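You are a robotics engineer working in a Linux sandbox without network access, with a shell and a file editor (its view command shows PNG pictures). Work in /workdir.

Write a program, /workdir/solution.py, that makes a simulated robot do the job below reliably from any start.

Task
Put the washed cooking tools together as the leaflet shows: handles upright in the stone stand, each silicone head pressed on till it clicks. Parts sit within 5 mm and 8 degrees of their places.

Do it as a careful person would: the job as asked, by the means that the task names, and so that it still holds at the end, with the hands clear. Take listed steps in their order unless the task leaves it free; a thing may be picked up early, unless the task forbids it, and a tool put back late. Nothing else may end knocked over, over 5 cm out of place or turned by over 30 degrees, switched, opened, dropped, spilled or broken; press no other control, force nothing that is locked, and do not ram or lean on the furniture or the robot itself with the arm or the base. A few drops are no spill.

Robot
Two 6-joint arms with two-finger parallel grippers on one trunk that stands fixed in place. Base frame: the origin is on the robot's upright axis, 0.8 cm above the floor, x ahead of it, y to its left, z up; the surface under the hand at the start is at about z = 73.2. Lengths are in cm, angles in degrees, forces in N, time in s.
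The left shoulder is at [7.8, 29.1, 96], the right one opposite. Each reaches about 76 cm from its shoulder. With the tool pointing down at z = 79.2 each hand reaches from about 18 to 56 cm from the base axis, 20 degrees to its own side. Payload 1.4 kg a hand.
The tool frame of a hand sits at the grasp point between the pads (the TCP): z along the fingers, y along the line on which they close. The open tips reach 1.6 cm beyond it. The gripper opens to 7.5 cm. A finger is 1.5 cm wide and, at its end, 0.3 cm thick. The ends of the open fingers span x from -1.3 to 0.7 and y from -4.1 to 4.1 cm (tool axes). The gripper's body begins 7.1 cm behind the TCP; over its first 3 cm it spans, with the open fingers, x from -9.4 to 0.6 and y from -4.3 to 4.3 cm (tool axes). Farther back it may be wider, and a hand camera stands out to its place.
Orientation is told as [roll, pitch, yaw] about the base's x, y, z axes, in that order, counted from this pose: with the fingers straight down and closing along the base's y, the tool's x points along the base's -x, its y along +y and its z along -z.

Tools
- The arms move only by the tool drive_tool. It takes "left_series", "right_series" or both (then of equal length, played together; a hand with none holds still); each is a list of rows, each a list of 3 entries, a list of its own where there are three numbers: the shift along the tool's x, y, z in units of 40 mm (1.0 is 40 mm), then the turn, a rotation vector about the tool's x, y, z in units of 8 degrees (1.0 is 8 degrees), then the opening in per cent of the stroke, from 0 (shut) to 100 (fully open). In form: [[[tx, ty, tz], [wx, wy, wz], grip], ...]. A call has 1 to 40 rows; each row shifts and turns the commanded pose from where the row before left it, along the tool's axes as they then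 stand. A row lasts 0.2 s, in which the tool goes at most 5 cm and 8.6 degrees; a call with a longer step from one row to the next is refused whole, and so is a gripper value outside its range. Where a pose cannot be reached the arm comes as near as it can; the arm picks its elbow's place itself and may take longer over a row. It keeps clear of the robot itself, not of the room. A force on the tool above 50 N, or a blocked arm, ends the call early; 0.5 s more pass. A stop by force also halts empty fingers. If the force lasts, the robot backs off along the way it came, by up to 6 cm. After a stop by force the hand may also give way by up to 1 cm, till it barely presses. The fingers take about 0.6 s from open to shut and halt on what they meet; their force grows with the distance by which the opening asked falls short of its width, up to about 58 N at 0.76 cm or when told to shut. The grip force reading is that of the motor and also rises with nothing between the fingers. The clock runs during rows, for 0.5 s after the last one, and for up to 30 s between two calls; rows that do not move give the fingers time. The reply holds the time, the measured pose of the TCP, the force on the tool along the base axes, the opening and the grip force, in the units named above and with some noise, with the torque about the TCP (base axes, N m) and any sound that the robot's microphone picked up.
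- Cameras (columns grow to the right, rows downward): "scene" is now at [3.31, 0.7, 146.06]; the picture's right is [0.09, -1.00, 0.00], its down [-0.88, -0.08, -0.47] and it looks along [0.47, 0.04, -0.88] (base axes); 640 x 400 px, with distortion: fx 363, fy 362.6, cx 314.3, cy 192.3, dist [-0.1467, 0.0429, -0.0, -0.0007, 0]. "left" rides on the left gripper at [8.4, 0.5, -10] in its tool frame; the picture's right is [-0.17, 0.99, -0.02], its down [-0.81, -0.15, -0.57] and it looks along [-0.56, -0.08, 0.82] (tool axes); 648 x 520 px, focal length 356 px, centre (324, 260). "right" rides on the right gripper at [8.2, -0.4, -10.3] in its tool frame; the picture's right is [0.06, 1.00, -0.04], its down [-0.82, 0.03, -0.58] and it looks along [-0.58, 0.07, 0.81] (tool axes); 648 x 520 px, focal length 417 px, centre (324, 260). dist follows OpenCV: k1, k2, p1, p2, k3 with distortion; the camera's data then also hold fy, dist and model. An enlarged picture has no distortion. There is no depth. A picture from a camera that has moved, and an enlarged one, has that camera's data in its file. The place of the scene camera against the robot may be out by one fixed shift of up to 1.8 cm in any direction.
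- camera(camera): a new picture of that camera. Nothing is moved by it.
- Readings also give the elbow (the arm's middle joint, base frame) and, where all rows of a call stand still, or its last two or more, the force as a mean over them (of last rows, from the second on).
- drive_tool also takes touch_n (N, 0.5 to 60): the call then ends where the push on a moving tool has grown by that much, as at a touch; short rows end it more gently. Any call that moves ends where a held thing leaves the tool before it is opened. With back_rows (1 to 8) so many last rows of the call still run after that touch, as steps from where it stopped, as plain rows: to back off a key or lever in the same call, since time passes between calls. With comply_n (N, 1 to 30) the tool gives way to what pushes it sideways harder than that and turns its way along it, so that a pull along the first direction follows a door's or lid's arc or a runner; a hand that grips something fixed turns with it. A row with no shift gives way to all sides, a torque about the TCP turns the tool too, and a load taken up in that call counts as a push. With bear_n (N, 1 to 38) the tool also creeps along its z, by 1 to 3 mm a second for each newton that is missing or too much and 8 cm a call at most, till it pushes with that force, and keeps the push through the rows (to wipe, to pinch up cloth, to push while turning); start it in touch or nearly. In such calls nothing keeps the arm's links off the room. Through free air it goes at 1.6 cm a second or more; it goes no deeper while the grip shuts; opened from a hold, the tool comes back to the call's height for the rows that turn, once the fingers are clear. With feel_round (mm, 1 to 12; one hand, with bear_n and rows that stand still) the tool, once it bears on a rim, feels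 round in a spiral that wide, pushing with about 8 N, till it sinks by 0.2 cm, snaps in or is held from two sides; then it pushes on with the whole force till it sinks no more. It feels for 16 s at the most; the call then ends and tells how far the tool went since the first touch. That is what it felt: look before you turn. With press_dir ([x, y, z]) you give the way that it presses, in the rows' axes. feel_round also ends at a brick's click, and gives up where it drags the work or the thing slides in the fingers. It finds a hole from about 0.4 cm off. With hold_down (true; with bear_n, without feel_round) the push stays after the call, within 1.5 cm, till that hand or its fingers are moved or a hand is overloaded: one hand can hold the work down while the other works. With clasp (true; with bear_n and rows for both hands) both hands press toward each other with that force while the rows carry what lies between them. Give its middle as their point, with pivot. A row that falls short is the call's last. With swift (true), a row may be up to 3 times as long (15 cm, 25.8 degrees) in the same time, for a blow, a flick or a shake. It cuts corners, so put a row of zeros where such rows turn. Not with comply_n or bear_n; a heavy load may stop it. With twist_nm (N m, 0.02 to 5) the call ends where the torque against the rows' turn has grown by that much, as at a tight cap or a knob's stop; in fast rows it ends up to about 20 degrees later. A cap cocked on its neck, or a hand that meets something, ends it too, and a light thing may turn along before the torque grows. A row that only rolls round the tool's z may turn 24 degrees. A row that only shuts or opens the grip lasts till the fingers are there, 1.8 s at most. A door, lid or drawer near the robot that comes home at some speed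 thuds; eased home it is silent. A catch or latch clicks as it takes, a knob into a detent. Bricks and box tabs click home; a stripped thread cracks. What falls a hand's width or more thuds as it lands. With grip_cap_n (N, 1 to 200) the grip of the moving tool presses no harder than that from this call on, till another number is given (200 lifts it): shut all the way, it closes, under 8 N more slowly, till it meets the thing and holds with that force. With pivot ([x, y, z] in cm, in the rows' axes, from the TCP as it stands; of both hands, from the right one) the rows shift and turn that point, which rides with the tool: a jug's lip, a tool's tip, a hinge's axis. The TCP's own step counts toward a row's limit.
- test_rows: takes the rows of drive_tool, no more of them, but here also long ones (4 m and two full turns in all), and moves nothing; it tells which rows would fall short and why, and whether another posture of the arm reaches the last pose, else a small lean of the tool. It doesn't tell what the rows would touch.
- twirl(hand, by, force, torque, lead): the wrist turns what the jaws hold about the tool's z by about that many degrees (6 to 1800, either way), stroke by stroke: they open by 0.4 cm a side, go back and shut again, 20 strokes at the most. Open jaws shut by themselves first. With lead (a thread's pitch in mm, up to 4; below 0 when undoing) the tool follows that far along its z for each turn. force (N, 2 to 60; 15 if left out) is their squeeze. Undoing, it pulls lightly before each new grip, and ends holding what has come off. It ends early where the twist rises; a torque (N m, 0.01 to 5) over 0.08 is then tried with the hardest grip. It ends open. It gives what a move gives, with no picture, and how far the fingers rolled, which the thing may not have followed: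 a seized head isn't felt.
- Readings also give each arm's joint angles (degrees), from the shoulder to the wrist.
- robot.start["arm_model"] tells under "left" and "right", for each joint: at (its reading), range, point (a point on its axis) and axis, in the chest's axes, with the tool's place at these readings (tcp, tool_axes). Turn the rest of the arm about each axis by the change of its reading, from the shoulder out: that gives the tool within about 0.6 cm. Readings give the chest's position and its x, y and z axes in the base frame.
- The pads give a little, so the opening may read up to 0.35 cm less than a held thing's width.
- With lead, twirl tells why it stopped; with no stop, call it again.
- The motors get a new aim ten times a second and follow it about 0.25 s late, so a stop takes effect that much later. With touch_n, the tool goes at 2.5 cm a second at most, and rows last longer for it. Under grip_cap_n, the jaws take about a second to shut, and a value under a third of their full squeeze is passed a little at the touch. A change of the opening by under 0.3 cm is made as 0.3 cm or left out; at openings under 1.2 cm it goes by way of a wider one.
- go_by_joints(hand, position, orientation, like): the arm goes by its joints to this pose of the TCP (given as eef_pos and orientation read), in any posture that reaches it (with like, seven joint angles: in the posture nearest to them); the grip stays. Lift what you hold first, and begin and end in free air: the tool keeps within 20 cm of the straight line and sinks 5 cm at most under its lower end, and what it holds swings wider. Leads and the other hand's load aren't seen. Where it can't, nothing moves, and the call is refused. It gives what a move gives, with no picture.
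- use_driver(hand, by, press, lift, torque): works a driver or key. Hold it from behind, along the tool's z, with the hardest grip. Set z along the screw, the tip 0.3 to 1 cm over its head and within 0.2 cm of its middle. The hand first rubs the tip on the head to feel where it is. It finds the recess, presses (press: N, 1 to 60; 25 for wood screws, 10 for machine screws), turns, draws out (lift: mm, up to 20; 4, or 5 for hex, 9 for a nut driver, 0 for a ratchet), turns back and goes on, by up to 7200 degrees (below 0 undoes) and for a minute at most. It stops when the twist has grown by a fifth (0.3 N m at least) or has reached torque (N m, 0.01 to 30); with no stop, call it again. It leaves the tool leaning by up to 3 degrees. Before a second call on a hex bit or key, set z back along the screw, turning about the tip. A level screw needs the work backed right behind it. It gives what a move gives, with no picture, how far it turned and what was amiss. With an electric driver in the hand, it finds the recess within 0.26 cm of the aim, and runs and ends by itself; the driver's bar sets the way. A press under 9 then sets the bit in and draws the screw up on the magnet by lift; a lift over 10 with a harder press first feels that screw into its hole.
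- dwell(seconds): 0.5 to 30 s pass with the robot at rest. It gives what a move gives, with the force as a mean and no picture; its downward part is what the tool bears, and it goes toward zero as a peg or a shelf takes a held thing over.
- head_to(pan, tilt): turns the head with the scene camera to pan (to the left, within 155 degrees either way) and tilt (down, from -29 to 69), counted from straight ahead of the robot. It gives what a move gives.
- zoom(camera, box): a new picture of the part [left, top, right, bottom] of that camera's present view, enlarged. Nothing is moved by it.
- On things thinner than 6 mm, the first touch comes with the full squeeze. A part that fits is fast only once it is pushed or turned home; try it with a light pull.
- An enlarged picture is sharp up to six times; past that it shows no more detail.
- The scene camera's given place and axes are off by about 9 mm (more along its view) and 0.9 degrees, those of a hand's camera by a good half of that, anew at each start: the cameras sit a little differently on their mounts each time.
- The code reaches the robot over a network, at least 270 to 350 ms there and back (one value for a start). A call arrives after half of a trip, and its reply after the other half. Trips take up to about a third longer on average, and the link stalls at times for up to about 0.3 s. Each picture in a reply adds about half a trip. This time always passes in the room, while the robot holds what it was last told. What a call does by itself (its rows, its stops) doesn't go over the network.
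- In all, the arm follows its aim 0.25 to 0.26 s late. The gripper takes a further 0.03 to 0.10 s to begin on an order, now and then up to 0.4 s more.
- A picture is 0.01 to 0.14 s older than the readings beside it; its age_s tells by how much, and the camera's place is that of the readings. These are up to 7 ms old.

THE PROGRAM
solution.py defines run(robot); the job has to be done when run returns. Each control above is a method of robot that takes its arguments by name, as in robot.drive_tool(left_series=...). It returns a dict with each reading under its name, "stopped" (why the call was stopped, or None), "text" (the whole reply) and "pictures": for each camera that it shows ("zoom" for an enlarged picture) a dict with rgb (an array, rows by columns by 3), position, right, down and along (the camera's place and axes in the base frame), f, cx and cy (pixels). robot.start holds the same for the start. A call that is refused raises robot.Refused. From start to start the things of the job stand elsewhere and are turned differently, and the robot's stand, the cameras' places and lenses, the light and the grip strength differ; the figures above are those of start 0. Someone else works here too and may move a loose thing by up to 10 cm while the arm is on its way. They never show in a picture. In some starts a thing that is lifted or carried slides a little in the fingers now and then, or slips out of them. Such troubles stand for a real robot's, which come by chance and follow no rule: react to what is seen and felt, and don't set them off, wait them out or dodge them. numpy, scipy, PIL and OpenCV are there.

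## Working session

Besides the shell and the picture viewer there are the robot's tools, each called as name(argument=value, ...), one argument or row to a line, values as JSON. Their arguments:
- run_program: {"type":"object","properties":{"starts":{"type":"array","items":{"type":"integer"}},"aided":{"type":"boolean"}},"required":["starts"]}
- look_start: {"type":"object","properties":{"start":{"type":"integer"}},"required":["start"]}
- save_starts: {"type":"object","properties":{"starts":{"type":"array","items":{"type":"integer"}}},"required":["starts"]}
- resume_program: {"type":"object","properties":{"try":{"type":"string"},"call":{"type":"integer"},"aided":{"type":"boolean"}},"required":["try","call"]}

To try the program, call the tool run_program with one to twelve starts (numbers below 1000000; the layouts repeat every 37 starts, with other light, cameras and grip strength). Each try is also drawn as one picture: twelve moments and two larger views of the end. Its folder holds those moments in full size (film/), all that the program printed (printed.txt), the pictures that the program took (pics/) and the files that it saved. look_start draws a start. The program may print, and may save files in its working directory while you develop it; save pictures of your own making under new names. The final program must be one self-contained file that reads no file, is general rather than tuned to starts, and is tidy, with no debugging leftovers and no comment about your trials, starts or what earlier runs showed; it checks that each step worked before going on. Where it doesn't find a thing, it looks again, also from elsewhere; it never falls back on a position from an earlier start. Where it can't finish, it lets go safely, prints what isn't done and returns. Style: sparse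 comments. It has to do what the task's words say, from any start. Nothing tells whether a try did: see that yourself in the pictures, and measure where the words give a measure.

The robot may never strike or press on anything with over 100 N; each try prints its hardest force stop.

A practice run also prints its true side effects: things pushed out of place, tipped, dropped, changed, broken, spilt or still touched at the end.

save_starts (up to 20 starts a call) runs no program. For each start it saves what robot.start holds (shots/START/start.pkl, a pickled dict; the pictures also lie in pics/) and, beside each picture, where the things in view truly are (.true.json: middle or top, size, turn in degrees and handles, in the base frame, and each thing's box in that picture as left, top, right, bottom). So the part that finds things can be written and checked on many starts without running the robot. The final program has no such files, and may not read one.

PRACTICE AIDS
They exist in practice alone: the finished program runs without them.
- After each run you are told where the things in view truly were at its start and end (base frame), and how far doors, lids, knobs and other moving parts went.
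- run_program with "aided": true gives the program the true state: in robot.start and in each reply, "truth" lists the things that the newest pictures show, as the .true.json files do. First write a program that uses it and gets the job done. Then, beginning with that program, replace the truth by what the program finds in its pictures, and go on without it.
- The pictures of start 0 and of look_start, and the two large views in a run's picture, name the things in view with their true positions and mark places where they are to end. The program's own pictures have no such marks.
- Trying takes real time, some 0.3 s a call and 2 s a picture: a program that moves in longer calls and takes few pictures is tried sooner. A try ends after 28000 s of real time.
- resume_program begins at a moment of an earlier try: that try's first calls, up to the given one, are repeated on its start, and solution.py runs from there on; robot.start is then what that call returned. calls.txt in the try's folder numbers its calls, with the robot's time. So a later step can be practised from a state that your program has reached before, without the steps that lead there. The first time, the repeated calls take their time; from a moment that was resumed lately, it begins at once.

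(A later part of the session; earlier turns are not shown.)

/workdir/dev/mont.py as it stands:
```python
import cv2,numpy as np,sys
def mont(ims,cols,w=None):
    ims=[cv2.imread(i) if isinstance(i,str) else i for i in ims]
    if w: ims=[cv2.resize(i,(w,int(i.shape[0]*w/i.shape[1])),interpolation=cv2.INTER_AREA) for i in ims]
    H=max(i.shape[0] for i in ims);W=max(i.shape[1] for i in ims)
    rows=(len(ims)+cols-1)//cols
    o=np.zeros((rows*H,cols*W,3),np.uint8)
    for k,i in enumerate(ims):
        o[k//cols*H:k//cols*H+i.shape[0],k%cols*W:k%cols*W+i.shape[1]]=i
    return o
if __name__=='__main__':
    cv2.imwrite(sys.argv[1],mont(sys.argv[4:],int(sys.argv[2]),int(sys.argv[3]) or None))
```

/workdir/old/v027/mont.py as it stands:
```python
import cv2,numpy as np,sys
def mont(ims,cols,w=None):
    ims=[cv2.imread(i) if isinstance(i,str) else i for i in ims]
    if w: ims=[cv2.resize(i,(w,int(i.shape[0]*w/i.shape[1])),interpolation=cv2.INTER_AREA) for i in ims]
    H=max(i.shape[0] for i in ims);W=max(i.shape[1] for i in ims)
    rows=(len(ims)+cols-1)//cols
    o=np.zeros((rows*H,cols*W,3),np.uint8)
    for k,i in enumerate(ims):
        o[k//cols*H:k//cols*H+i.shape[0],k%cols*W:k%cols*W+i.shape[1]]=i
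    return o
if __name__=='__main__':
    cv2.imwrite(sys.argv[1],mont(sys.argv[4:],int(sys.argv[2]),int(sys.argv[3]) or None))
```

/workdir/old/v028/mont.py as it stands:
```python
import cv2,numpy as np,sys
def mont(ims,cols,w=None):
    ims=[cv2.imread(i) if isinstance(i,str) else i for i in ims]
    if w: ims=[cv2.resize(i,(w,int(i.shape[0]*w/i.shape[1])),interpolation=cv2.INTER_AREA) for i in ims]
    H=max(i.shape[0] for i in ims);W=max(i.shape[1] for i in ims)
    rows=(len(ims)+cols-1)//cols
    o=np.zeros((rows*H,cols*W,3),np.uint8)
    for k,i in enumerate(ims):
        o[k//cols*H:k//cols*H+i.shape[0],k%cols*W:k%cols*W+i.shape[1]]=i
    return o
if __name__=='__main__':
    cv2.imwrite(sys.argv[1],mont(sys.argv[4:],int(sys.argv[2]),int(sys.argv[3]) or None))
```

run_program(
  starts=[85,89,90,91,92,93,94,95,96,97,98,99],
)

```text
start 85: the program ran to its end; ended at 1187 s after 790 calls; force stops 0; side effects: none; picture: runs/028_start85/film.png
truly, at the start (base frame, cm): stone utensil stand middle [52.0, -14.2, 75.2], turned 15.0 degrees; beech handle middle [58.8, 33.7, 75.7], turned 111.0 degrees; beech handle middle [58.5, 27.6, 75.8], turned -91.0 degrees; beech handle middle [58.6, 23.0, 75.8], turned 92.0 degrees; beech handle middle [60.3, 16.7, 75.7], turned 85.0 degrees; pink spatula head middle [56.0, -41.7, 79.1], turned 101.0 degrees; green turner head middle [47.4, -31.4, 79.2], turned -86.0 degrees; yellow scraper head middle [51.8, -41.4, 74.8], turned 17.0 degrees; blue brush head middle [45.6, -44.4, 75.0], turned 1.0 degrees; pegged drying board middle [52.1, -35.5, 74.5], turned -86.0 degrees; ribbed drying board middle [59.0, 25.2, 74.2], turned -88.0 degrees
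truly, at the end (base frame, cm): stone utensil stand middle [52.0, -14.2, 75.2], turned 15.0 degrees; beech handle middle [62.1, -11.5, 83.1], turned -165.0 degrees; beech handle middle [55.5, -13.3, 83.1], turned -166.0 degrees; beech handle middle [41.7, -17.0, 83.1], turned -165.0 degrees; beech handle middle [48.5, -15.1, 83.1], turned -164.0 degrees; pink spatula head middle [62.1, -11.5, 94.3], turned -164.0 degrees; green turner head middle [55.5, -13.3, 94.4], turned -166.0 degrees; yellow scraper head middle [48.5, -15.1, 94.3], turned -165.0 degrees; blue brush head middle [41.8, -17.0, 93.8], turned -166.0 degrees; pegged drying board middle [52.1, -35.5, 74.5], turned -86.0 degrees; ribbed drying board middle [59.0, 25.2, 74.2], turned -88.0 degrees
All four tools are put together.
calls 790 pics 270 robot 1184.7 real 1767 cpu 83

start 89: the program ran to its end; ended at 1208 s after 775 calls; force stops 0; side effects: none; picture: runs/028_start89/film.png
truly, at the start (base frame, cm): stone utensil stand middle [40.6, 6.0, 75.3], turned 88.0 degrees; beech handle middle [39.0, 46.3, 76.0], turned -75.0 degrees; beech handle middle [39.7, 40.9, 76.0], turned -72.0 degrees; beech handle middle [40.4, 36.0, 76.0], turned -76.0 degrees; beech handle middle [41.8, 31.9, 76.0], turned -68.0 degrees; pink spatula head middle [45.8, -26.1, 79.4], turned 97.0 degrees; green turner head middle [38.2, -16.4, 79.4], turned -91.0 degrees; yellow scraper head middle [50.1, -27.7, 75.0], turned -53.0 degrees; blue brush head middle [37.2, -31.1, 74.8], turned 79.0 degrees; pegged drying board middle [42.7, -21.1, 74.6], turned -91.0 degrees; ribbed drying board middle [40.8, 38.8, 74.3], turned -72.0 degrees
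truly, at the end (base frame, cm): stone utensil stand middle [40.6, 6.0, 75.3], turned 88.0 degrees; beech handle middle [40.5, 2.3, 83.5], turned -91.0 degrees; beech handle middle [40.3, -4.9, 83.5], turned 88.0 degrees; beech handle middle [40.9, 16.9, 83.5], turned -92.0 degrees; beech handle middle [40.8, 9.6, 83.5], turned -92.0 degrees; pink spatula head middle [40.3, -4.9, 95.1], turned 88.0 degrees; green turner head middle [40.5, 2.4, 95.2], turned -91.0 degrees; yellow scraper head middle [40.8, 9.6, 95.1], turned 88.0 degrees; blue brush head middle [41.0, 16.9, 94.6], turned -92.0 degrees; ribbed drying board middle [40.8, 38.8, 74.3], turned -72.0 degrees; pegged drying board middle [42.7, -21.1, 74.6], turned -91.0 degrees
Setback: handle 4 has slid in the fingers
Setback: handle 4 has slid in the fingers
Setback: the grip on handle 1 did not take
Setback: the grip on handle 1 did not take
All four tools are put together.
calls 775 pics 277 robot 1205.1 real 1696 cpu 99

start 90: the program ran to its end; ended at 934 s after 626 calls; force stops 0; side effects: none; picture: runs/028_start90/film.png
truly, at the start (base frame, cm): stone utensil stand middle [47.3, 4.5, 76.1], turned -42.0 degrees; beech handle middle [51.8, 45.7, 77.0], turned -85.0 degrees; beech handle middle [50.1, 40.2, 77.0], turned -100.0 degrees; beech handle middle [48.4, 35.5, 77.0], turned -105.0 degrees; beech handle middle [48.0, 30.3, 77.0], turned -98.0 degrees; pink spatula head middle [48.4, -24.4, 80.2], turned 96.0 degrees; green turner head middle [38.3, -16.3, 80.3], turned -84.0 degrees; yellow scraper head middle [40.9, -29.9, 75.8], turned 84.0 degrees; blue brush head middle [33.3, -16.9, 75.8], turned 35.0 degrees; pegged drying board middle [43.4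, -20.3, 75.4], turned -84.0 degrees; ribbed drying board middle [50.0, 38.0, 75.2], turned -103.0 degrees
truly, at the end (base frame, cm): stone utensil stand middle [47.3, 4.5, 76.1], turned -42.0 degrees; beech handle middle [50.0, 2.0, 84.4], turned 137.0 degrees; beech handle middle [44.6, 6.9, 84.4], turned -44.0 degrees; beech handle middle [55.4, -2.7, 84.4], turned 139.0 degrees; beech handle middle [39.1, 11.8, 84.4], turned -42.0 degrees; pink spatula head middle [39.1, 11.8, 96.1], turned 137.0 degrees; green turner head middle [44.6, 7.0, 96.2], turned -45.0 degrees; yellow scraper head middle [50.0, 2.0, 96.1], turned 136.0 degrees; blue brush head middle [55.5, -2.7, 95.6], turned 139.0 degrees; ribbed drying board middle [50.0, 38.0, 75.2], turned -103.0 degrees; pegged drying board middle [43.2, -20.5, 75.4], turned -84.0 degrees
All four tools are put together.
calls 626 pics 232 robot 931.5 real 1377 cpu 81

start 91: the program ran to its end; ended at 1067 s after 725 calls; force stops 0; side effects: none; picture: runs/028_start91/film.png
truly, at the start (base frame, cm): stone utensil stand middle [42.1, 2.8, 76.8], turned -30.0 degrees; beech handle middle [44.4, 43.4, 77.3], turned -69.0 degrees; beech handle middle [46.8, 36.9, 77.3], turned -77.0 degrees; beech handle middle [48.5, 32.4, 77.3], turned -69.0 degrees; beech handle middle [51.2, 27.0, 77.3], turned -66.0 degrees; green turner head middle [39.3, -22.0, 81.0], turned -64.0 degrees; yellow scraper head middle [44.4, -24.1, 76.5], turned 108.0 degrees; blue brush head middle [44.1, -17.4, 76.6], turned 175.0 degrees; pegged drying board middle [45.6, -24.2, 76.1], turned -64.0 degrees; ribbed drying board middle [48.0, 34.8, 75.7], turned -69.0 degrees
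truly, at the end (base frame, cm): stone utensil stand middle [42.1, 2.8, 76.8], turned -30.0 degrees; beech handle middle [45.3, 1.0, 85.2], turned 151.0 degrees; beech handle middle [51.8, -2.8, 85.2], turned 152.0 degrees; beech handle middle [38.9, 4.7, 85.2], turned 150.0 degrees; beech handle middle [32.4, 8.3, 85.2], turned -30.0 degrees; pink spatula head middle [51.8, -2.8, 97.1], turned 153.0 degrees; green turner head middle [45.3, 1.0, 97.2], turned -29.0 degrees; yellow scraper head middle [38.9, 4.7, 97.1], turned 151.0 degrees; blue brush head middle [32.4, 8.3, 96.6], turned 151.0 degrees; ribbed drying board middle [48.0, 34.8, 75.7], turned -69.0 degrees; pegged drying board middle [45.6, -24.2, 76.1], turned -64.0 degrees
Setback: the right arm does not reach
All four tools are put together.
calls 725 pics 253 robot 1064.6 real 1510 cpu 83

start 92: the program ran to its end; ended at 1100 s after 710 calls; force stops 0; side effects: none; picture: runs/028_start92/film.png
truly, at the start (base frame, cm): stone utensil stand middle [43.1, -7.1, 76.8], turned 44.0 degrees; beech handle middle [51.3, 40.1, 77.5], turned -139.0 degrees; beech handle middle [48.8, 35.6, 77.5], turned -126.0 degrees; beech handle middle [45.4, 31.2, 77.5], turned -137.0 degrees; beech handle middle [41.7, 25.7, 77.5], turned -128.0 degrees; pink spatula head middle [48.5, -35.6, 80.6], turned 89.0 degrees; green turner head middle [41.2, -25.1, 80.6], turned -92.0 degrees; yellow scraper head middle [53.3, -35.9, 76.4], turned 121.0 degrees; blue brush head middle [37.7, -39.5, 76.4], turned 35.0 degrees; pegged drying board middle [45.3, -29.5, 76.1], turned -92.0 degrees; ribbed drying board middle [46.6, 33.0, 75.9], turned -127.0 degrees
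truly, at the end (base frame, cm): stone utensil stand middle [43.1, -7.1, 76.8], turned 44.0 degrees; beech handle middle [40.7, -9.4, 84.4], turned -137.0 degrees; beech handle middle [35.8, -14.1, 84.4], turned 44.0 degrees; beech handle middle [45.5, -4.8, 84.4], turned -135.0 degrees; beech handle middle [50.4, 0.0, 84.4], turned -136.0 degrees; pink spatula head middle [50.4, 0.0, 95.3], turned -137.0 degrees; green turner head middle [45.5, -4.7, 95.3], turned -135.0 degrees; yellow scraper head middle [40.6, -9.4, 95.2], turned 42.0 degrees; blue brush head middle [35.7, -14.1, 94.8], turned 43.0 degrees; ribbed drying board middle [46.6, 33.0, 75.9], turned -127.0 degrees; pegged drying board middle [45.3, -29.5, 76.1], turned -92.0 degrees
Setback: handle 3 has slid in the fingers
All four tools are put together.
calls 710 pics 257 robot 1098.1 real 1578 cpu 110

start 93: the program ran to its end; ended at 1020 s after 689 calls; force stops 0; side effects: none; picture: runs/028_start93/film.png
truly, at the start (base frame, cm): stone utensil stand middle [43.3, 0.2, 76.1], turned 13.0 degrees; beech handle middle [42.8, 49.4, 77.0], turned -108.0 degrees; beech handle middle [40.0, 45.0, 77.0], turned -111.0 degrees; beech handle middle [39.0, 41.1, 77.0], turned -114.0 degrees; beech handle middle [35.9, 35.8, 77.0], turned -118.0 degrees; pink spatula head middle [42.5, -31.6, 79.8], turned 125.0 degrees; green turner head middle [33.4, -25.4, 79.9], turned -69.0 degrees; yellow scraper head middle [43.8, -23.6, 75.8], turned 119.0 degrees; blue brush head middle [31.7, -31.4, 76.0], turned -91.0 degrees; pegged drying board middle [38.8, -27.8, 75.4], turned -69.0 degrees; ribbed drying board middle [39.6, 42.8, 75.3], turned -111.0 degrees
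truly, at the end (base frame, cm): stone utensil stand middle [43.3, 0.2, 76.1], turned 13.0 degrees; beech handle middle [33.4, -2.0, 83.6], turned -167.0 degrees; beech handle middle [46.6, 0.9, 83.6], turned -167.0 degrees; beech handle middle [40.0, -0.5, 83.6], turned -167.0 degrees; beech handle middle [53.1, 2.4, 83.6], turned -167.0 degrees; pink spatula head middle [53.1, 2.4, 94.4], turned -166.0 degrees; green turner head middle [46.5, 0.9, 94.4], turned 13.0 degrees; yellow scraper head middle [40.0, -0.5, 94.3], turned -168.0 degrees; blue brush head middle [33.5, -2.0, 93.9], turned -169.0 degrees; ribbed drying board middle [39.6, 42.8, 75.3], turned -111.0 degrees; pegged drying board middle [38.9, -28.3, 75.4], turned -68.0 degrees
Setback: blue is not home yet
All four tools are put together.
calls 689 pics 243 robot 1017.5 real 1462 cpu 84

start 94: the program ran to its end; ended at 1500 s after 962 calls; force stops 0; side effects: none; picture: runs/028_start94/film.png
truly, at the start (base frame, cm): stone utensil stand middle [53.9, 8.8, 76.3], turned -151.0 degrees; beech handle middle [46.4, 48.5, 76.9], turned -47.0 degrees; beech handle middle [49.2, 43.9, 76.9], turned -42.0 degrees; beech handle middle [51.8, 40.3, 76.9], turned -50.0 degrees; beech handle middle [55.6, 36.8, 76.9], turned -49.0 degrees; pink spatula head middle [54.2, -26.4, 80.3], turned 106.0 degrees; green turner head middle [45.2, -20.0, 80.4], turned -90.0 degrees; yellow scraper head middle [54.4, -16.3, 76.0], turned -134.0 degrees; blue brush head middle [40.5, -34.0, 75.7], turned -157.0 degrees; pegged drying board middle [49.6, -24.5, 75.6], turned -90.0 degrees; ribbed drying board middle [51.7, 41.9, 75.3], turned -49.0 degrees
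truly, at the end (base frame, cm): stone utensil stand middle [53.9, 8.8, 76.3], turned -151.0 degrees; beech handle middle [44.5, 3.6, 84.4], turned -151.0 degrees; beech handle middle [57.0, 10.6, 84.4], turned -151.0 degrees; beech handle middle [50.7, 7.0, 84.4], turned -151.0 degrees; beech handle middle [63.2, 14.0, 84.4], turned -150.0 degrees; pink spatula head middle [44.5, 3.6, 95.8], turned -152.0 degrees; green turner head middle [50.8, 7.0, 95.8], turned -152.0 degrees; yellow scraper head middle [57.0, 10.6, 95.7], turned -152.0 degrees; blue brush head middle [35.6, 19.4, 74.9], turned -103.0 degrees; ribbed drying board middle [51.7, 41.9, 75.3], turned -49.0 degrees; pegged drying board middle [49.6, -24.5, 75.6], turned -90.0 degrees
Setback: blue has slid in the fingers
Setback: blue has slid in the fingers
Setback: blue has slid in the fingers
Setback: blue has slid in the fingers
Setback: blue has slid in the fingers
Setback: blue has slid in the fingers
Setback: blue has slid in the fingers
Setback: blue has slid in the fingers
Setback: blue has slid in the fingers
Setback: blue has slid in the fingers
Not fitted: blue
calls 962 pics 392 robot 1499.8 real 2403 cpu 103

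start 95: the program ran to its end; ended at 1085 s after 724 calls; force stops 0; side effects: none; picture: runs/028_start95/film.png
truly, at the start (base frame, cm): stone utensil stand middle [54.9, 10.0, 76.3], turned 106.0 degrees; beech handle middle [49.0, 54.3, 77.0], turned -91.0 degrees; beech handle middle [48.4, 50.2, 77.0], turned -87.0 degrees; beech handle middle [46.8, 44.2, 77.0], turned -97.0 degrees; beech handle middle [48.9, 38.8, 77.0], turned -86.0 degrees; pink spatula head middle [56.1, -20.0, 80.1], turned 89.0 degrees; green turner head middle [47.6, -11.3, 80.2], turned -91.0 degrees; yellow scraper head middle [43.2, -12.9, 76.0], turned -176.0 degrees; blue brush head middle [61.2, -24.0, 76.0], turned 27.0 degrees; ribbed drying board middle [48.2, 47.5, 75.4], turned -93.0 degrees; pegged drying board middle [51.8, -15.7, 75.6], turned -91.0 degrees
truly, at the end (base frame, cm): stone utensil stand middle [54.9, 10.0, 76.3], turned 106.0 degrees; beech handle middle [52.1, 20.1, 84.1], turned 104.0 degrees; beech handle middle [53.9, 13.4, 84.1], turned 106.0 degrees; beech handle middle [57.7, 0.0, 84.1], turned -73.0 degrees; beech handle middle [55.9, 6.8, 84.1], turned 106.0 degrees; pink spatula head middle [57.7, 0.0, 95.1], turned 106.0 degrees; green turner head middle [55.9, 6.8, 95.2], turned -75.0 degrees; yellow scraper head middle [53.9, 13.4, 95.1], turned 107.0 degrees; blue brush head middle [52.0, 20.1, 94.6], turned 105.0 degrees; ribbed drying board middle [48.2, 47.5, 75.4], turned -93.0 degrees; pegged drying board middle [51.8, -15.7, 75.6], turned -91.0 degrees
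Setback: handle 1 has slid in the fingers
All four tools are put together.
calls 724 pics 268 robot 1082.4 real 1664 cpu 88

start 96: the program ran to its end; ended at 1142 s after 733 calls; force stops 0; side effects: none; picture: runs/028_start96/film.png
truly, at the start (base frame, cm): stone utensil stand middle [43.9, 13.5, 76.6], turned -105.0 degrees; beech handle middle [43.4, 54.4, 77.3], turned -89.0 degrees; beech handle middle [43.3, 48.6, 77.3], turned -74.0 degrees; beech handle middle [46.2, 45.1, 77.3], turned -71.0 degrees; beech handle middle [48.3, 38.8, 77.3], turned -68.0 degrees; pink spatula head middle [51.7, -19.4, 80.7], turned 112.0 degrees; green turner head middle [43.2, -12.6, 80.8], turned -83.0 degrees; yellow scraper head middle [46.7, -6.5, 75.8], turned 76.0 degrees; blue brush head middle [40.5, -26.3, 76.3], turned -13.0 degrees; ribbed drying board middle [45.4, 46.6, 75.6], turned -73.0 degrees; pegged drying board middle [48.3, -16.6, 75.9], turned -83.0 degrees
truly, at the end (base frame, cm): stone utensil stand middle [43.9, 13.5, 76.6], turned -105.0 degrees; beech handle middle [42.9, 9.9, 85.0], turned -106.0 degrees; beech handle middle [44.9, 17.1, 85.0], turned -105.0 degrees; beech handle middle [40.9, 2.7, 85.0], turned -105.0 degrees; beech handle middle [46.8, 24.2, 85.0], turned -106.0 degrees; pink spatula head middle [40.9, 2.7, 96.9], turned -106.0 degrees; green turner head middle [42.9, 9.9, 96.9], turned -106.0 degrees; yellow scraper head middle [44.9, 17.1, 96.8], turned -105.0 degrees; blue brush head middle [46.7, 24.3, 96.3], turned -107.0 degrees; ribbed drying board middle [45.4, 46.6, 75.6], turned -73.0 degrees; pegged drying board middle [48.6, -16.6, 75.9], turned -83.0 degrees
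Setback: not where it was: yellow
All four tools are put together.
calls 733 pics 261 robot 1139.6 real 1699 cpu 145

start 97: the program ran to its end; ended at 1092 s after 693 calls; force stops 0; side effects: none; picture: runs/028_start97/film.png
truly, at the start (base frame, cm): stone utensil stand middle [49.9, 3.5, 76.0], turned 139.0 degrees; beech handle middle [58.1, 52.4, 76.8], turned -93.0 degrees; beech handle middle [57.2, 48.8, 76.8], turned -90.0 degrees; beech handle middle [56.7, 43.3, 76.8], turned -99.0 degrees; beech handle middle [56.9, 36.7, 76.8], turned -93.0 degrees; pink spatula head middle [50.6, -21.4, 79.7], turned 99.0 degrees; green turner head middle [41.5, -16.4, 79.7], turned -71.0 degrees; yellow scraper head middle [46.6, -29.7, 74.5], turned 104.0 degrees; blue brush head middle [45.1, -17.2, 75.8], turned -14.0 degrees; pegged drying board middle [46.8, -19.0, 75.3], turned -71.0 degrees; ribbed drying board middle [57.4, 45.5, 75.1], turned -99.0 degrees
truly, at the end (base frame, cm): stone utensil stand middle [49.9, 3.5, 76.0], turned 139.0 degrees; beech handle middle [42.3, 10.0, 83.5], turned -41.0 degrees; beech handle middle [47.4, 5.7, 83.5], turned -43.0 degrees; beech handle middle [57.4, -3.1, 83.5], turned 139.0 degrees; beech handle middle [52.4, 1.3, 83.5], turned 138.0 degrees; pink spatula head middle [57.4, -3.1, 94.2], turned 139.0 degrees; green turner head middle [52.4, 1.3, 94.2], turned -42.0 degrees; yellow scraper head middle [47.4, 5.7, 94.1], turned 139.0 degrees; blue brush head middle [42.3, 10.0, 93.7], turned -42.0 degrees; ribbed drying board middle [57.4, 45.5, 75.1], turned -99.0 degrees; pegged drying board middle [46.8, -18.9, 75.3], turned -72.0 degrees
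Setback: handle 3 has slid in the fingers
All four tools are put together.
calls 693 pics 257 robot 1090.3 real 1601 cpu 179

start 98: the program ran to its end; ended at 1170 s after 786 calls; force stops 0; side effects: none; picture: runs/028_start98/film.png
truly, at the start (base frame, cm): stone utensil stand middle [42.8, -10.9, 75.7], turned 39.0 degrees; beech handle middle [44.7, 35.4, 76.4], turned -96.0 degrees; beech handle middle [45.3, 31.6, 76.4], turned -93.0 degrees; beech handle middle [43.9, 27.5, 76.4], turned -90.0 degrees; beech handle middle [44.4, 23.2, 76.4], turned -81.0 degrees; pink spatula head middle [49.3, -43.8, 79.9], turned 107.0 degrees; green turner head middle [40.3, -33.7, 80.0], turned -85.0 degrees; yellow scraper head middle [42.3, -48.8, 75.0], turned -127.0 degrees; blue brush head middle [37.2, -29.8, 75.4], turned -88.0 degrees; pegged drying board middle [45.5, -38.1, 75.0], turned -85.0 degrees; ribbed drying board middle [44.3, 29.7, 74.6], turned -90.0 degrees
truly, at the end (base frame, cm): stone utensil stand middle [42.8, -10.9, 75.7], turned 39.0 degrees; beech handle middle [45.8, -8.6, 84.3], turned -143.0 degrees; beech handle middle [51.7, -3.7, 84.3], turned -142.0 degrees; beech handle middle [33.9, -18.0, 84.3], turned -145.0 degrees; beech handle middle [39.9, -13.4, 84.3], turned -141.0 degrees; pink spatula head middle [33.9, -18.0, 96.4], turned -143.0 degrees; green turner head middle [39.9, -13.3, 96.5], turned -141.0 degrees; yellow scraper head middle [45.8, -8.6, 96.4], turned -143.0 degrees; blue brush head middle [51.6, -3.7, 95.8], turned -142.0 degrees; pegged drying board middle [45.5, -37.9, 75.0], turned -85.0 degrees; ribbed drying board middle [44.3, 29.7, 74.6], turned -90.0 degrees
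Setback: handle 4 has slid in the fingers
Setback: handle 2 has slid in the fingers
Setback: stopped in row 6 (left hand): the held thing left the tool
All four tools are put together.
calls 786 pics 284 robot 1168.3 real 1681 cpu 104

start 99: the program ran to its end; ended at 1037 s after 729 calls; force stops 0; side effects: none; picture: runs/028_start99/film.png
truly, at the start (base frame, cm): stone utensil stand middle [48.9, 10.0, 75.7], turned 83.0 degrees; beech handle middle [41.8, 51.1, 76.3], turned 133.0 degrees; beech handle middle [44.7, 46.7, 76.3], turned 118.0 degrees; beech handle middle [49.3, 43.3, 76.3], turned -57.0 degrees; beech handle middle [50.4, 39.4, 76.3], turned -51.0 degrees; pink spatula head middle [54.3, -22.9, 79.4], turned 89.0 degrees; green turner head middle [46.1, -14.4, 79.4], turned -91.0 degrees; yellow scraper head middle [42.7, -15.3, 75.4], turned 176.0 degrees; blue brush head middle [52.7, -15.8, 75.5], turned 32.0 degrees; ribbed drying board middle [47.2, 46.5, 74.8], turned -61.0 degrees; pegged drying board middle [50.2, -18.7, 75.0], turned -91.0 degrees
truly, at the end (base frame, cm): stone utensil stand middle [48.9, 10.0, 75.7], turned 83.0 degrees; beech handle middle [48.5, 6.8, 83.1], turned -99.0 degrees; beech handle middle [47.8, 0.1, 83.1], turned -97.0 degrees; beech handle middle [50.2, 19.9, 83.1], turned -98.0 degrees; beech handle middle [49.3, 13.3, 83.1], turned -97.0 degrees; pink spatula head middle [47.8, 0.1, 93.8], turned 84.0 degrees; green turner head middle [48.5, 6.8, 93.8], turned -99.0 degrees; yellow scraper head middle [49.3, 13.3, 93.7], turned 83.0 degrees; blue brush head middle [50.1, 20.0, 93.3], turned 85.0 degrees; ribbed drying board middle [47.2, 46.5, 74.8], turned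 -61.0 degrees; pegged drying board middle [50.2, -18.7, 75.0], turned -91.0 degrees
All four tools are put together.
calls 729 pics 246 robot 1035.4 real 1530 cpu 87
```

```bash
cd /workdir && cat dev/tr.sh; grep -n "TROUBLE\|TAKE\|GRIP\|ENTER\|PUT_DOWN" runs/028_start94/trace.txt | sed -n '/blue/,$p' | head -60
```

```text
#!/bin/bash
# tr.sh run from to [grep -v pattern]
awk -v a=$2 -v b=$3 '($1>=a && $1<=b)' /workdir/runs/$1/trace.txt | grep -v "${4:-zzzz}" | sed "s/{'stops so far[^}]*}//; s/  */ /g" | cut -c1-${W:-130}
820: 615   924 TAKE right blue w6.8/75d
838: 630   947 GRIP width 3.81 read 3.63 force 54
845: 635   956 TAKE left blue w0.9/90d
865: 655   986 GRIP width 2.67 read 2.51 force 53
871: 660   990 ENTER blue
902: 678  1031 TROUBLE blue has slid in the fingers
924: 684  1036 ENTER blue
955: 702  1074 TROUBLE blue has slid in the fingers
977: 708  1079 ENTER blue
1010: 727  1118 TROUBLE blue has slid in the fingers
1032: 733  1124 ENTER blue
1063: 750  1162 TROUBLE blue has slid in the fingers
1085: 756  1167 ENTER blue
1115: 773  1203 TROUBLE blue has slid in the fingers
1137: 779  1208 ENTER blue
1167: 796  1244 TROUBLE blue has slid in the fingers
1189: 802  1250 ENTER blue
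1245: 835  1300 TROUBLE blue has slid in the fingers
1267: 841  1306 ENTER blue
1312: 868  1353 TROUBLE blue has slid in the fingers
1334: 874  1358 ENTER blue
1392: 908  1410 TROUBLE blue has slid in the fingers
1414: 914  1415 ENTER blue
1468: 946  1466 TROUBLE blue has slid in the fingers
1472: 948  1471 PUT_DOWN blue
```

```bash
cd /workdir && W=170 sh dev/tr.sh 028_start94 655 704; sed -n 1,165p src/rig.py
```

```text
 655 986 . l 2 [ 33. -1.1 102.1] lag [ 0.15 -0.08 0.06 -0.32 0.22 0.17] F [0.6, -0.6, 0.1] g 2.51 
 655 986 GRIP width 2.67 read 2.51 force 53
 656 988 . r 2 [ 30.9 -2.7 105.8] lag [ 0.12 0.77 -0.44 -0.35 -0.19 -0.1 ] F [0.3, 0.7, -1.5] g 5.63 
 657 990 . r 5 [ 30.3 -6.1 106.2] lag [ 0.05 0.7 0.05 -0.31 -0.23 -0.04] F [1.4, 1.7, -0.1] g 5.63 
 660 990 fit blue l54:0.55 s132:0.85 r158:0.95 S38
 660 990 HOLD [-0.01 0.03 0.09] [ 8.8 1.2 -0.7]
 660 990 PASS_ON blue
 660 990 ENTER blue
 661 996 . r 20 [ 30.8 -42.1 100. ] lag [ 0.54 0.39 -0.3 0.04 0.57 0.69] F [-0.4, 0.5, -3.5] g 5.63 GAP 3.1 3.1@0 6.2 
 662 996 fit stand s35:0.96 S1
 662 996 AT stand [53.71 9.62 77.64] -150.6
 662 996 fit leaflet s165:1.00 S1
 663 1002 . l 17 [62.1 14.2 97.6] lag [ 0.02 -0. -0.08 0.06 0.29 -0.06] F [0.3, 0.2, 2.1] g 2.51 GAP 4.9 2.4@16 2.4 
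 663 1002 WATCH right
 664 1006 . r 19 [56.9 0.2 98.2] lag [ 0.1 0.82 -0.96 -0. -0.12 0.02] F [-7.3, -2.0, 1.4] g 7.5 GAP 6.3 5.7@18 5.7 
 667 1006 fit blue l54:0.65 s119:0.91 r120:0.97 S8
 667 1006 HOLD [-0.1 0.04 0.01] [ 9.7 3.4 -0.5]
 667 1006 fit stand s35:1.00 S1
 667 1006 AT stand [53.64 9.68 77.66] -150.9
 667 1006 fit handle 4 l119:0.77 s102:0.98 r87:0.98 S16
 667 1006 LEAN handle 4 [0. 0.1] z 0.11
 667 1006 MISS blue [ 0.43 -0.08 5.23] [-2.7 -0.3 -1. ] doubt 0.043
 668 1010 . l 6 [62.4 14.5 95.4] lag [ 0.07 0.13 0.03 -1.07 0.26 0.26] F [-4.5, -1.2, 1.1] g 2.51 
 669 1011 . l 1 [62.4 14.4 95.6] lag [ 0.05 0.03 0.17 -1.06 0.26 0.04] F [-3.7, 0.7, 1.5] g 2.51 
 669 1011 WATCH right
 670 1018 . r 28 [63.7 2.4 97. ] lag [ 0.07 0.61 -0.96 0.65 0.11 -0.38] F [-3.1, -1.5, -1.0] g 7.5 GAP 5.5 3.9@11 7.0 
 673 1018 fit blue l40:0.39 s109:0.94 r115:0.86 S2
 673 1018 fit blue s109:0.91 r116:0.86 S2
 673 1018 fit blue l58:0.65 s105:0.27 r121:0.86 S83
 673 1018 fit blue l54:0.69 r118:0.43 S34
 673 1018 fit blue l47:0.83 s105:0.19 r120:0.36 S14
 673 1018 fit blue l54:0.90 r121:0.33 S9
 673 1018 SEARCH_HAND blue
 674 1026 . r 24 [ 31. -42.1 100.1] lag [ 0.26 0.24 -0.12 0.15 0.29 0.42] F [-2.2, 1.1, -2.1] g 7.5 GAP 7.6 6.2@23 6.2 
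 674 1026 WATCH right
 675 1031 . r 19 [58.5 2.8 99.3] lag [ 0.11 0.93 -1.42 0.46 -0.2 -0.12] F [-8.8, -3.0, -0.5] g 7.5 GAP 6.3 5.6@18 5.6 
 678 1031 fit blue r90:0.98 l40:0.36 s87:0.96 S2
 678 1031 fit blue r92:0.97 s84:0.94 S2
 678 1031 TROUBLE blue has slid in the fingers
 678 1031 WITHDRAW
 679 1034 . l 2 [62.4 14.4 95.6] lag [ 0.05 0.05 0.17 -1.08 0.26 0.04] F [-2.5, 0.0, 0.5] g 2.51 
 680 1036 . l 7 [ 62.5 14.4 101.2] lag [ 0.08 -0.39 -0.21 0.37 0.08 0.04] F [0.6, -0.1, -2.7] g 2.51 
 680 1036 CATCH_UP
 684 1036 fit stand s62:1.00 s71:1.00 s56:0.98 S2
 684 1036 AT stand [53.7 9.63 77.65] -150.6
 684 1036 fit handle 1 s37:0.97 s34:1.00 s33:0.99 S4
 684 1036 LEAN handle 1 [0.1 0.1] z 0.02
 684 1036 fit handle 2 s34:0.99 s33:1.00 S2
 684 1036 LEAN handle 2 [-0.1 0.2] z 0.07
 684 1036 fit handle 3 s33:0.99 s31:0.98 S1
 684 1036 LEAN handle 3 [-0.1 0.2] z 0.06
 684 1036 fit handle 4 s25:1.00 s27:1.00 s72:0.99 S4
 684 1036 LEAN handle 4 [0. 0.] z 0.09
 684 1036 fit pink s127:0.95 s119:0.94 S18
 684 1036 LEAN handle 3 [-0. 0.] z 0.06
 684 1036 fit green s83:1.00 s39:1.00 s116:0.96 S10
 684 1036 LEAN handle 2 [0. 0.2] z 0.07
 684 1036 fit yellow s16:1.00 s24:0.98 s94:0.92 S8
 684 1036 LEAN handle 1 [0.1 0.2] z 0.02
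 684 1036 PASS_ON blue
 684 1036 ENTER blue
 685 1044 . r 19 [ 31.1 -42.1 100. ] lag [ 0.44 0.14 -0.13 0.33 0.65 0.03] F [4.0, 0.2, 2.1] g 7.5 GAP 6.6 6.2@18 6.2 
 686 1044 fit stand s82:1.00 S0
 686 1044 AT stand [53.7 9.64 77.64] -150.6
 686 1044 fit leaflet s165:1.00 S1
 687 1046 . l 3 [62.4 14.3 97.4] lag [ 0. -0.21 0.15 -0.26 -0.17 -0.02] F [-0.2, -1.1, -0.4] g 2.51 
 687 1046 WATCH right
 688 1051 . r 19 [57.2 3.8 99.7] lag [ 0.23 1.15 -1.53 0.55 -0.17 0.05] F [0.6, -1.0, 1.7] g 7.5 GAP 6.2 3.4@18 3.4 
 691 1051 fit blue l52:0.65 s123:0.92 r103:0.98 S7
 691 1051 HOLD [-0.03 0.03 -0.07] [ 9.7 3.4 -0.2]
 691 1051 fit stand s36:1.00 r44:1.00 S7
 691 1051 AT stand [53.65 9.57 77.64] -150.6
 691 1051 fit handle 4 l117:0.76 s110:1.00 r118:0.99 S3
 691 1051 LEAN handle 4 [-0.1 0.1] z 0.09
 691 1051 MISS blue [0.19 0.09 5.13] [ 0. 0. -0.8] doubt 0.045
 692 1055 . l 4 [62.4 14.4 95.3] lag [ 0.01 0.06 0.2 -1.28 0.41 -0.07] F [-2.9, 0.2, 2.3] g 2.51 
 693 1056 . l 1 [62.4 14.4 95.6] lag [-0.01 0. -0.01 -0.69 0.29 -0.01] F [1.4, -0.7, 0.3] g 2.51 
 693 1056 WATCH right
 694 1061 . r 22 [62.6 2.3 96.4] lag [ 0.11 0.01 -0.04 -0.5 -0.03 -0.66] F [5.8, 1.5, -0.4] g 7.5 GAP 3.4 3.0@5 5.0 
 697 1061 fit blue l39:0.38 s116:0.94 r110:0.86 S2
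 697 1061 fit blue s119:0.94 r110:0.84 S1
 697 1061 fit blue l49:0.81 s103:0.23 r115:0.33 S27
 697 1061 fit blue l53:0.73 r110:0.39 S41
 697 1061 fit blue l62:0.60 s112:0.16 r130:0.27 S7
 697 1061 fit blue l67:0.57 r128:0.27 S7
 697 1061 SEARCH_HAND blue
 698 1069 . r 22 [ 31. -42. 100.] lag [ 0.25 -0.01 0.09 -0.02 0.43 0.6 ] F [4.3, -0.6, 1.7] g 7.5 GAP 5.7 5.7@0 6.2 
 698 1069 WATCH right
 699 1074 . r 20 [60.9 4.8 98.5] lag [ 0.04 1.1 -1.61 0.4 -0.34 0.38] F [-2.8, -1.2, 2.1] g 7.5 GAP 6.3 4.4@19 4.4 
 702 1074 fit blue r122:0.97 l39:0.42 s90:0.96 S8
 702 1074 fit blue r118:0.99 s92:0.95 S7
 702 1074 TROUBLE blue has slid in the fingers
 702 1074 WITHDRAW
 703 1077 . l 2 [62.4 14.4 95.6] lag [-0.03 0.05 -0.07 -0.69 0.16 -0. ] F [0.1, -0.2, 0.7] g 2.51 
 704 1079 . l 7 [ 62.5 14.4 101.2] lag [ 0.03 -0.52 0.06 0.27 0.13 -0.03] F [1.9, -0.3, -2.6] g 2.51 
 704 1079 CATCH_UP
from space import *

# ---- Moving the arms and taking pictures ----

PARKED = {hand: ik(hand, pose(turn(UP, 20 * side) @ turn(LEFT, -20) @ DOWN, (31, 42 * side, 100)))
          for hand, side in SIDE.items()}
FLEX = np.array([0, 0, 0, 0.1, 0.1, 0.1])
TOUCHING = 2.0


class Rig:
    def __init__(self, robot, world):
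        self.robot, self.world, self.reply = robot, world, robot.start
        self.aim, self.grip, self.snaps = dict(world.joints), dict(world.opening), 0
        self.plain = {camera: View(picture, camera, world) for camera, picture in robot.start["pictures"].items()}

    def call(self, control, **arguments):
        try:
            return getattr(self.robot, control)(**arguments)
        except self.robot.Refused as refusal:
            raise Trouble(f"{control} was refused: {refusal}") from refusal

    def drive(self, hand, joints, retreat=True):
        """Plays one row for each set of joint angles; an arm that comes to lean on something goes back a little."""
        for first in range(0, len(joints), 40):
            chunk = np.array([self.aim[hand], *joints[first:first + 40]])
            poses = fk(hand, chunk)
            rows = [[(step[:3, 3] / 4).tolist(), (np.degrees(rotvec(step)) / 8).tolist(),
                     float(np.clip(self.grip[hand] / STROKE * 100, 0, 100))] for step in inv(poses[:-1]) @ poses[1:]]
            self.reply = self.call("drive_tool", **{hand + "_series": rows})
            self.world.read(self.reply)
            self.snaps += any(sound in str(self.reply.get("heard")) for sound in ("snap", "click"))
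            halt = self.reply["stopped"] or "out of reach" in self.reply["text"] and f"the {hand} arm falls short"
            self.aim[hand] = self.world.joints[hand] if halt else chunk[-1]
            if retreat and re.search(hand + r" [\w ]+ leant on", self.reply["text"]):
                self.drive(hand, chunk[norm(chunk - self.world.joints[hand]).argmin()::-1][:6], retreat=False)
                halt = f"the {hand} arm has touched something"
            if halt:
                self.restate(hand)
                raise Trouble(halt.split(";")[0])

    def restate(self, hand):
        """Gives the robot the aim outright, since rows only ever add to it."""
        T = fk(hand, self.aim[hand])
        angles = Rotation.from_matrix(T[:3, :3] @ DOWN).as_euler("xyz", degrees=True)
        with contextlib.suppress(Trouble):
            self.reply = self.call("go_by_joints", hand=hand, position=T[:3, 3].tolist(), orientation=angles.tolist(),
                                   like=self.reply[hand + "_joint angles"])
            self.world.read(self.reply)

    def follow(self, hand, joints, pace=1.0):
        """Goes along a chain of joint angles, easing in and out."""
        fine = np.vstack([np.linspace(a, b, 12) for a, b in zip([self.aim[hand], *joints], joints)])
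        poses = fk(hand, fine)
        cm, degrees = apart(poses[:-1], poses[1:])
        run = np.r_[0, np.cumsum(np.max([cm / 3.6, degrees / 7.6, abs(np.diff(fine, axis=0)).max(1) / 9], 0) / pace)]
        for count in itertools.count(1):
            steps = np.minimum(np.arange(count) + 1, count - np.arange(count)).clip(0, 3) / 3
            if steps.sum() >= run[-1]:
                break
        at = np.cumsum(steps) / steps.sum() * run[-1]
        self.drive(hand, np.column_stack([np.interp(at, run, column) for column in fine.T]))

    def travel(self, hand, goal, floor=5.0):
        if leeway(goal) < 0:
            raise Trouble(f"the {hand} arm does not reach")
        if abs(goal - self.world.joints[hand]).max() > 2:
            self.follow(hand, Space(self.world, hand, surroundings(self.world, floor=floor)).path(goal)[1:])
            cm, degrees = apart(fk(hand, goal), fk(hand, self.world.joints[hand]))
            if cm > 0.45 or degrees > 1.2:
                self.restate(hand)

    def park(self, *hands, floor=7.0):
        for hand in hands or sorted(SIDE, key=lambda hand: bool(self.world.held(hand))):
            self.travel(hand, PARKED[hand], floor)
            if not self.world.held(hand):
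                self.grip[hand] = STROKE

    def readings(self, hand, poses):
        """Joint readings for true poses near the present one."""
        world = self.world
        return world.reach(hand, poses) + world.joints[hand] - world.reach(hand, world.place(hand))

    def glide(self, hand, goal, pace=0.35):
        """Goes in a straight line to a true pose."""
        here = self.world.place(hand)
        cm, degrees = apart(here, goal)
        joints = self.readings(hand, between(here, goal, np.linspace(0, 1, int(2 * cm + degrees / 2) + 2)))
        if leeway(joints).min() < min(leeway(joints[0]), 0) - 0.5:
            raise Trouble(f"the {hand} arm does not reach")
        self.follow(hand, joints[1:], pace)

    def unbent(self, hand):
        """The joint angles, less what the wrist yields beyond its motors' readings."""
        return self.world.joints[hand] - FLEX * (self.aim[hand] - self.world.joints[hand])

    def astray(self, hand, wanted, point):
        """Shift of a point of the tool, and turn, from the present joints to the wanted ones."""
        here, goal = fk(hand, self.unbent(hand)), fk(hand, wanted)
        return apply(goal, point) - apply(here, point), rotvec(goal @ inv(here))

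    def steer(self, hand, wanted, point, down=None, newtons=0.0):
        """One small step toward the wanted joints; or only toward their plumb line, going down or pushing harder."""
        now, (offset, twist) = self.world.joints[hand], self.astray(hand, wanted, point)
        step = 0.75 * np.r_[offset, unit(twist) * max(norm(twist) - np.radians(0.4), 0)]
        if down is not None:
            step[2] = -down
        J = jacobian(hand, now, apply(fk(hand, now), point))
        change = np.linalg.solve(J, step).clip(-4, 4) + lead(hand, now, point) * newtons
        self.follow(hand, [self.aim[hand] + change], 0.5)

    def strain(self, hand):
        """Degrees by which the soft wrist is held back from its aim, or the like for a push straight along it."""
        return max(*abs(self.aim[hand] - self.world.joints[hand])[3:], self.reply[hand + "_contact_force"][2] / 5)

    def relax(self, hand):
        """Takes the aim back to where the arm stands, so that it pushes no more."""
        before = np.inf
        while 0.8 < self.strain(hand) < 0.7 * before:
            before = self.strain(hand)
            self.follow(hand, [self.unbent(hand)], 0.3)

    def settle(self, hand, goal, point=(0, 0, 0), within=0.12, stages=1):
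        """Goes to a true pose and corrects what is left, or eases off if the hand meets something on the way."""
        for stage in between(self.world.place(hand), goal, np.arange(1, stages + 1) / stages):
            self.glide(hand, stage, 0.3)
            if self.strain(hand) >= TOUCHING:
                break
        wanted = self.readings(hand, goal)
        for _ in range(5):
            if self.strain(hand) < TOUCHING and norm(self.astray(hand, wanted, point)[0]) > within:
                self.steer(hand, wanted, point)
        if self.strain(hand) >= TOUCHING:
            self.relax(hand)

    def fingers(self, hand, opening):
        self.grip[hand] = opening
        self.drive(hand, [self.aim[hand]] * 2)

    def turn_head(self, pan, tilt):
        self.world.read(self.call("head_to", pan=pan, tilt=tilt))
        self.look("scene")

    def look(self, camera, point=None, radius=None):
        """A new picture: the whole view, or enlarged to that radius about a point."""
        if point is None:
            self.plain[camera] = View(self.call("camera", camera=camera)["pictures"][camera], camera, self.world)
            return self.plain[camera]
        plain = self.plain[camera]
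        seen = apply(inv(self.lens(camera)), point)
        middle = plain.project(seen)
        if seen[2] < 3 or not plain.shows(middle):
            return None
        half = plain.size * np.clip(radius * plain.f / seen[2] / plain.size[1], 1 / 12, 0.499)
        middle = np.clip(middle, half, plain.size - half)
        reply = self.call("zoom", camera=camera, box=np.round([*(middle - half), *(middle + half)]).tolist())
        return View(reply["pictures"]["zoom"], camera, self.world)

    def looks(self, cameras, point, radius):
        return [view for view in (self.look(camera, point, radius) for camera in cameras) if view]

    def lens(self, camera):
        if camera in SIDE:
            return self.world.place(camera) @ self.world.value[camera, "eye"]
        return self.world.eye(self.plain[camera])[0]
```

```bash
cd /workdir && ls runs/028_start94/fits | grep -E "^06(6|7|9)" | tr '\n' ' '; python dev/mont.py view/m.png 1 1500 runs/028_start94/fits/0660_blue.jpg runs/028_start94/fits/0667_blue.jpg runs/028_start94/fits/0673_blue.jpg; cat src/view.py
```

```text
0660_blue.jpg 0662_leaflet.jpg 0662_stand.jpg 0667_blue.jpg 0667_handle4.jpg 0667_stand.jpg 0673_blue.jpg 0678_blue.jpg 0691_blue.jpg 0691_handle4.jpg 0691_stand.jpg 0697_blue.jpg from shapes import *

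# ---- Pictures ----

# Hue span (degrees) and least strength of each colour, in log(R/G), log(G/B).
HUES = {"pink": (-50, 26, 0.22), "green": (110, 178, 0.14), "yellow": (54, 96, 0.22),
        "blue": (186, 245, 0.14), "handle": (15, 80, 0.1)}


def camera_pose(picture):
    u, _, v = np.linalg.svd(np.column_stack([picture["right"], picture["down"], picture["along"]]))
    return pose(u @ v, picture["position"])


def chroma(rgb):
    log = np.log(rgb + 6.0)
    return log[..., :2] - log[..., 1:]


def ramp(x, low, high):
    return np.clip((x - low) / (high - low), 0.0, 1.0)


def sample(image, points):
    return cv2.remap(image, np.asarray(points, np.float32), None, cv2.INTER_LINEAR, borderMode=cv2.BORDER_REPLICATE)


def likeness(rgb, cast, colour):
    """How well each pixel suits that colour, from 0 to 1."""
    c, light = chroma(rgb) - np.float32(cast), rgb.mean(-1)
    strength = np.hypot(c[..., 0], c[..., 1])
    if colour is None:
        return np.ones_like(light)
    if colour == "grey":
        return ramp(strength, 0.45, 0.25) * ramp(light, 15, 45)
    low, high, least = HUES[colour]
    off = abs((np.degrees(np.arctan2(c[..., 1], c[..., 0])) - (low + high) / 2 + 180) % 360 - 180)
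    like = ramp(off - (high - low) / 2, 10, 0) * ramp(strength * (1 + 1.5 * ramp(light, 150, 230)), least / 2, least)
    return np.maximum(like, ramp(light, 200, 230)) * ramp(light, 20, 55) if colour == "handle" else like


class View:
    """A picture free of distortion, with its camera's data and the arms' readings."""

    def __init__(self, picture, camera, world):
        self.camera, self.nominal, self.f = camera, camera_pose(picture), picture["f"]
        self.centre = np.array([picture["cx"], picture["cy"]]) - 0.5
        self.joints, self.opening, self.cast = dict(world.joints), dict(world.opening), world.cast[camera]
        rgb = np.ascontiguousarray(picture["rgb"][..., :3])
        if "dist" in picture:
            K = np.array([[self.f, 0, self.centre[0]], [0, self.f, self.centre[1]], [0, 0, 1]])
            rgb = cv2.undistort(rgb, K, np.array(picture["dist"], float))
        self.rgb = cv2.GaussianBlur(rgb.astype(np.float32), (0, 0), 0.8)
        self.size = np.array(rgb.shape[1::-1])
        self.lab = cv2.cvtColor((self.rgb / 255.0) ** 0.8, cv2.COLOR_RGB2Lab) * np.float32([0.6, 1.0, 1.0])

    def project(self, points):
        return points[..., :2] / np.maximum(points[..., 2:], 0.5) * self.f + self.centre

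    def rays(self, pixels):
        return np.insert((np.asarray(pixels) - self.centre) / self.f, 2, 1.0, axis=-1)

    def shows(self, pixels, border=4):
        return ((pixels > border) & (pixels < self.size - 1 - border)).all(-1)

    def edges(self, colour, pixels, normals, reach):
        """Offset along each normal to the likeliest edge, and how clear that edge is."""
        steps = np.arange(-2 * int(reach) - 8, 2 * int(reach) + 9) / 2
        lines = pixels[:, None] + steps[:, None] * normals[:, None]
        along = (normals[:, ::-1] * [1, -1])[:, None]
        profile, rgb = (sum(sample(image, lines + k * along) for k in (-2, 0, 2)) / 3 for image in (self.lab, self.rgb))
        slope, steps, like = norm(profile[:, 8:-4] - profile[:, 4:-8]), steps[6:-6], likeness(rgb, self.cast, colour)
        score = slope / (slope + 6) * np.exp(-0.5 * (steps / reach) ** 2)
        score *= (0.15 + 0.85 * like[:, :-12]) * (1 - 0.35 * like[:, 12:])
        peak = (slope[:, 1:-1] >= slope[:, :-2]) & (slope[:, 1:-1] >= slope[:, 2:])
        i, j = np.arange(len(pixels)), (score[:, 1:-1] * peak).argmax(1) + 1
        a, b, c = slope[i, j - 1], slope[i, j], slope[i, j + 1]
        offset = steps[j] + 0.25 * np.clip((c - a) / np.maximum(2 * b - a - c, 1e-6), -1, 1)
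        return offset, ramp(b, 1.5, 6.0) * peak[i, j - 1] * (0.3 + 0.7 * like[i, j])


class EdgeMaps:
    """Edge strength with a colour on the inside, for 16 outward directions, in a shrunk picture."""

    def __init__(self, view, colour, shrink):
        lab, rgb = (cv2.resize(image, None, fx=1 / shrink, fy=1 / shrink, interpolation=cv2.INTER_AREA)
                    for image in (view.lab, view.rgb))
        gx, gy = cv2.Scharr(lab, -1, 1, 0) / 16, cv2.Scharr(lab, -1, 0, 1) / 16
        xx, xy, yy = (np.einsum("ijk,ijk->ij", a, b) for a, b in ((gx, gx), (gx, gy), (gy, gy)))
        self.shrink, self.maps, like = shrink, [], likeness(rgb, view.cast, colour)
        for angle in np.arange(16, dtype=np.float32) * np.float32(np.pi / 8):
            c, s = np.cos(angle), np.sin(angle)
            across = np.maximum(c * c * xx + 2 * c * s * xy + s * s * yy, 0)
            edge = np.maximum(np.sqrt(across) - 1.3 * np.sqrt(np.maximum(xx + yy - across, 0)) - 1, 0)
            inner = cv2.warpAffine(like, np.float32([[1, 0, 1.7 * c], [0, 1, 1.7 * s]]), xx.shape[::-1])
            edge = edge / (edge + 5) * (0.1 + 0.9 * inner)
            self.maps.append(0.3 * edge + 0.7 * cv2.dilate(edge, np.ones((3, 3))))

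    def slide(self, pixels, normals, reach):
        """Scores of an outline for all shifts within reach, and those shifts."""
        r = int(np.ceil(reach / self.shrink))
        cells = np.round((pixels + 0.5) / self.shrink - 0.5).astype(int)
        ways = np.round(np.arctan2(normals[:, 1], normals[:, 0]) * 8 / np.pi).astype(int) % 16
        total = np.zeros((2 * r + 1, 2 * r + 1), np.float32)
        for (x, y), way in zip(cells.tolist(), ways.tolist()):
            x0, y0 = max(x - r, 0), max(y - r, 0)
            patch = self.maps[way][y0:max(y + r + 1, 0), x0:max(x + r + 1, 0)]
            total[y0 - y + r:y0 - y + r + patch.shape[0], x0 - x + r:x0 - x + r + patch.shape[1]] += patch
        steps = np.arange(-r, r + 1) * self.shrink
        return total.ravel() / max(len(cells), 1), np.stack(np.meshgrid(steps, steps), -1).reshape(-1, 2)


def thin_out(normals, count):
    """Indices of some outline points; those that face a rare way are favoured."""
    if not len(normals):
        return np.zeros(0, int)
    run = np.cumsum((normals @ normals[::4].T > 0.85).sum(1).clip(1) ** -0.5)
    return np.unique(np.searchsorted(run, (np.arange(count) + 0.5) / count * run[-1]))
```

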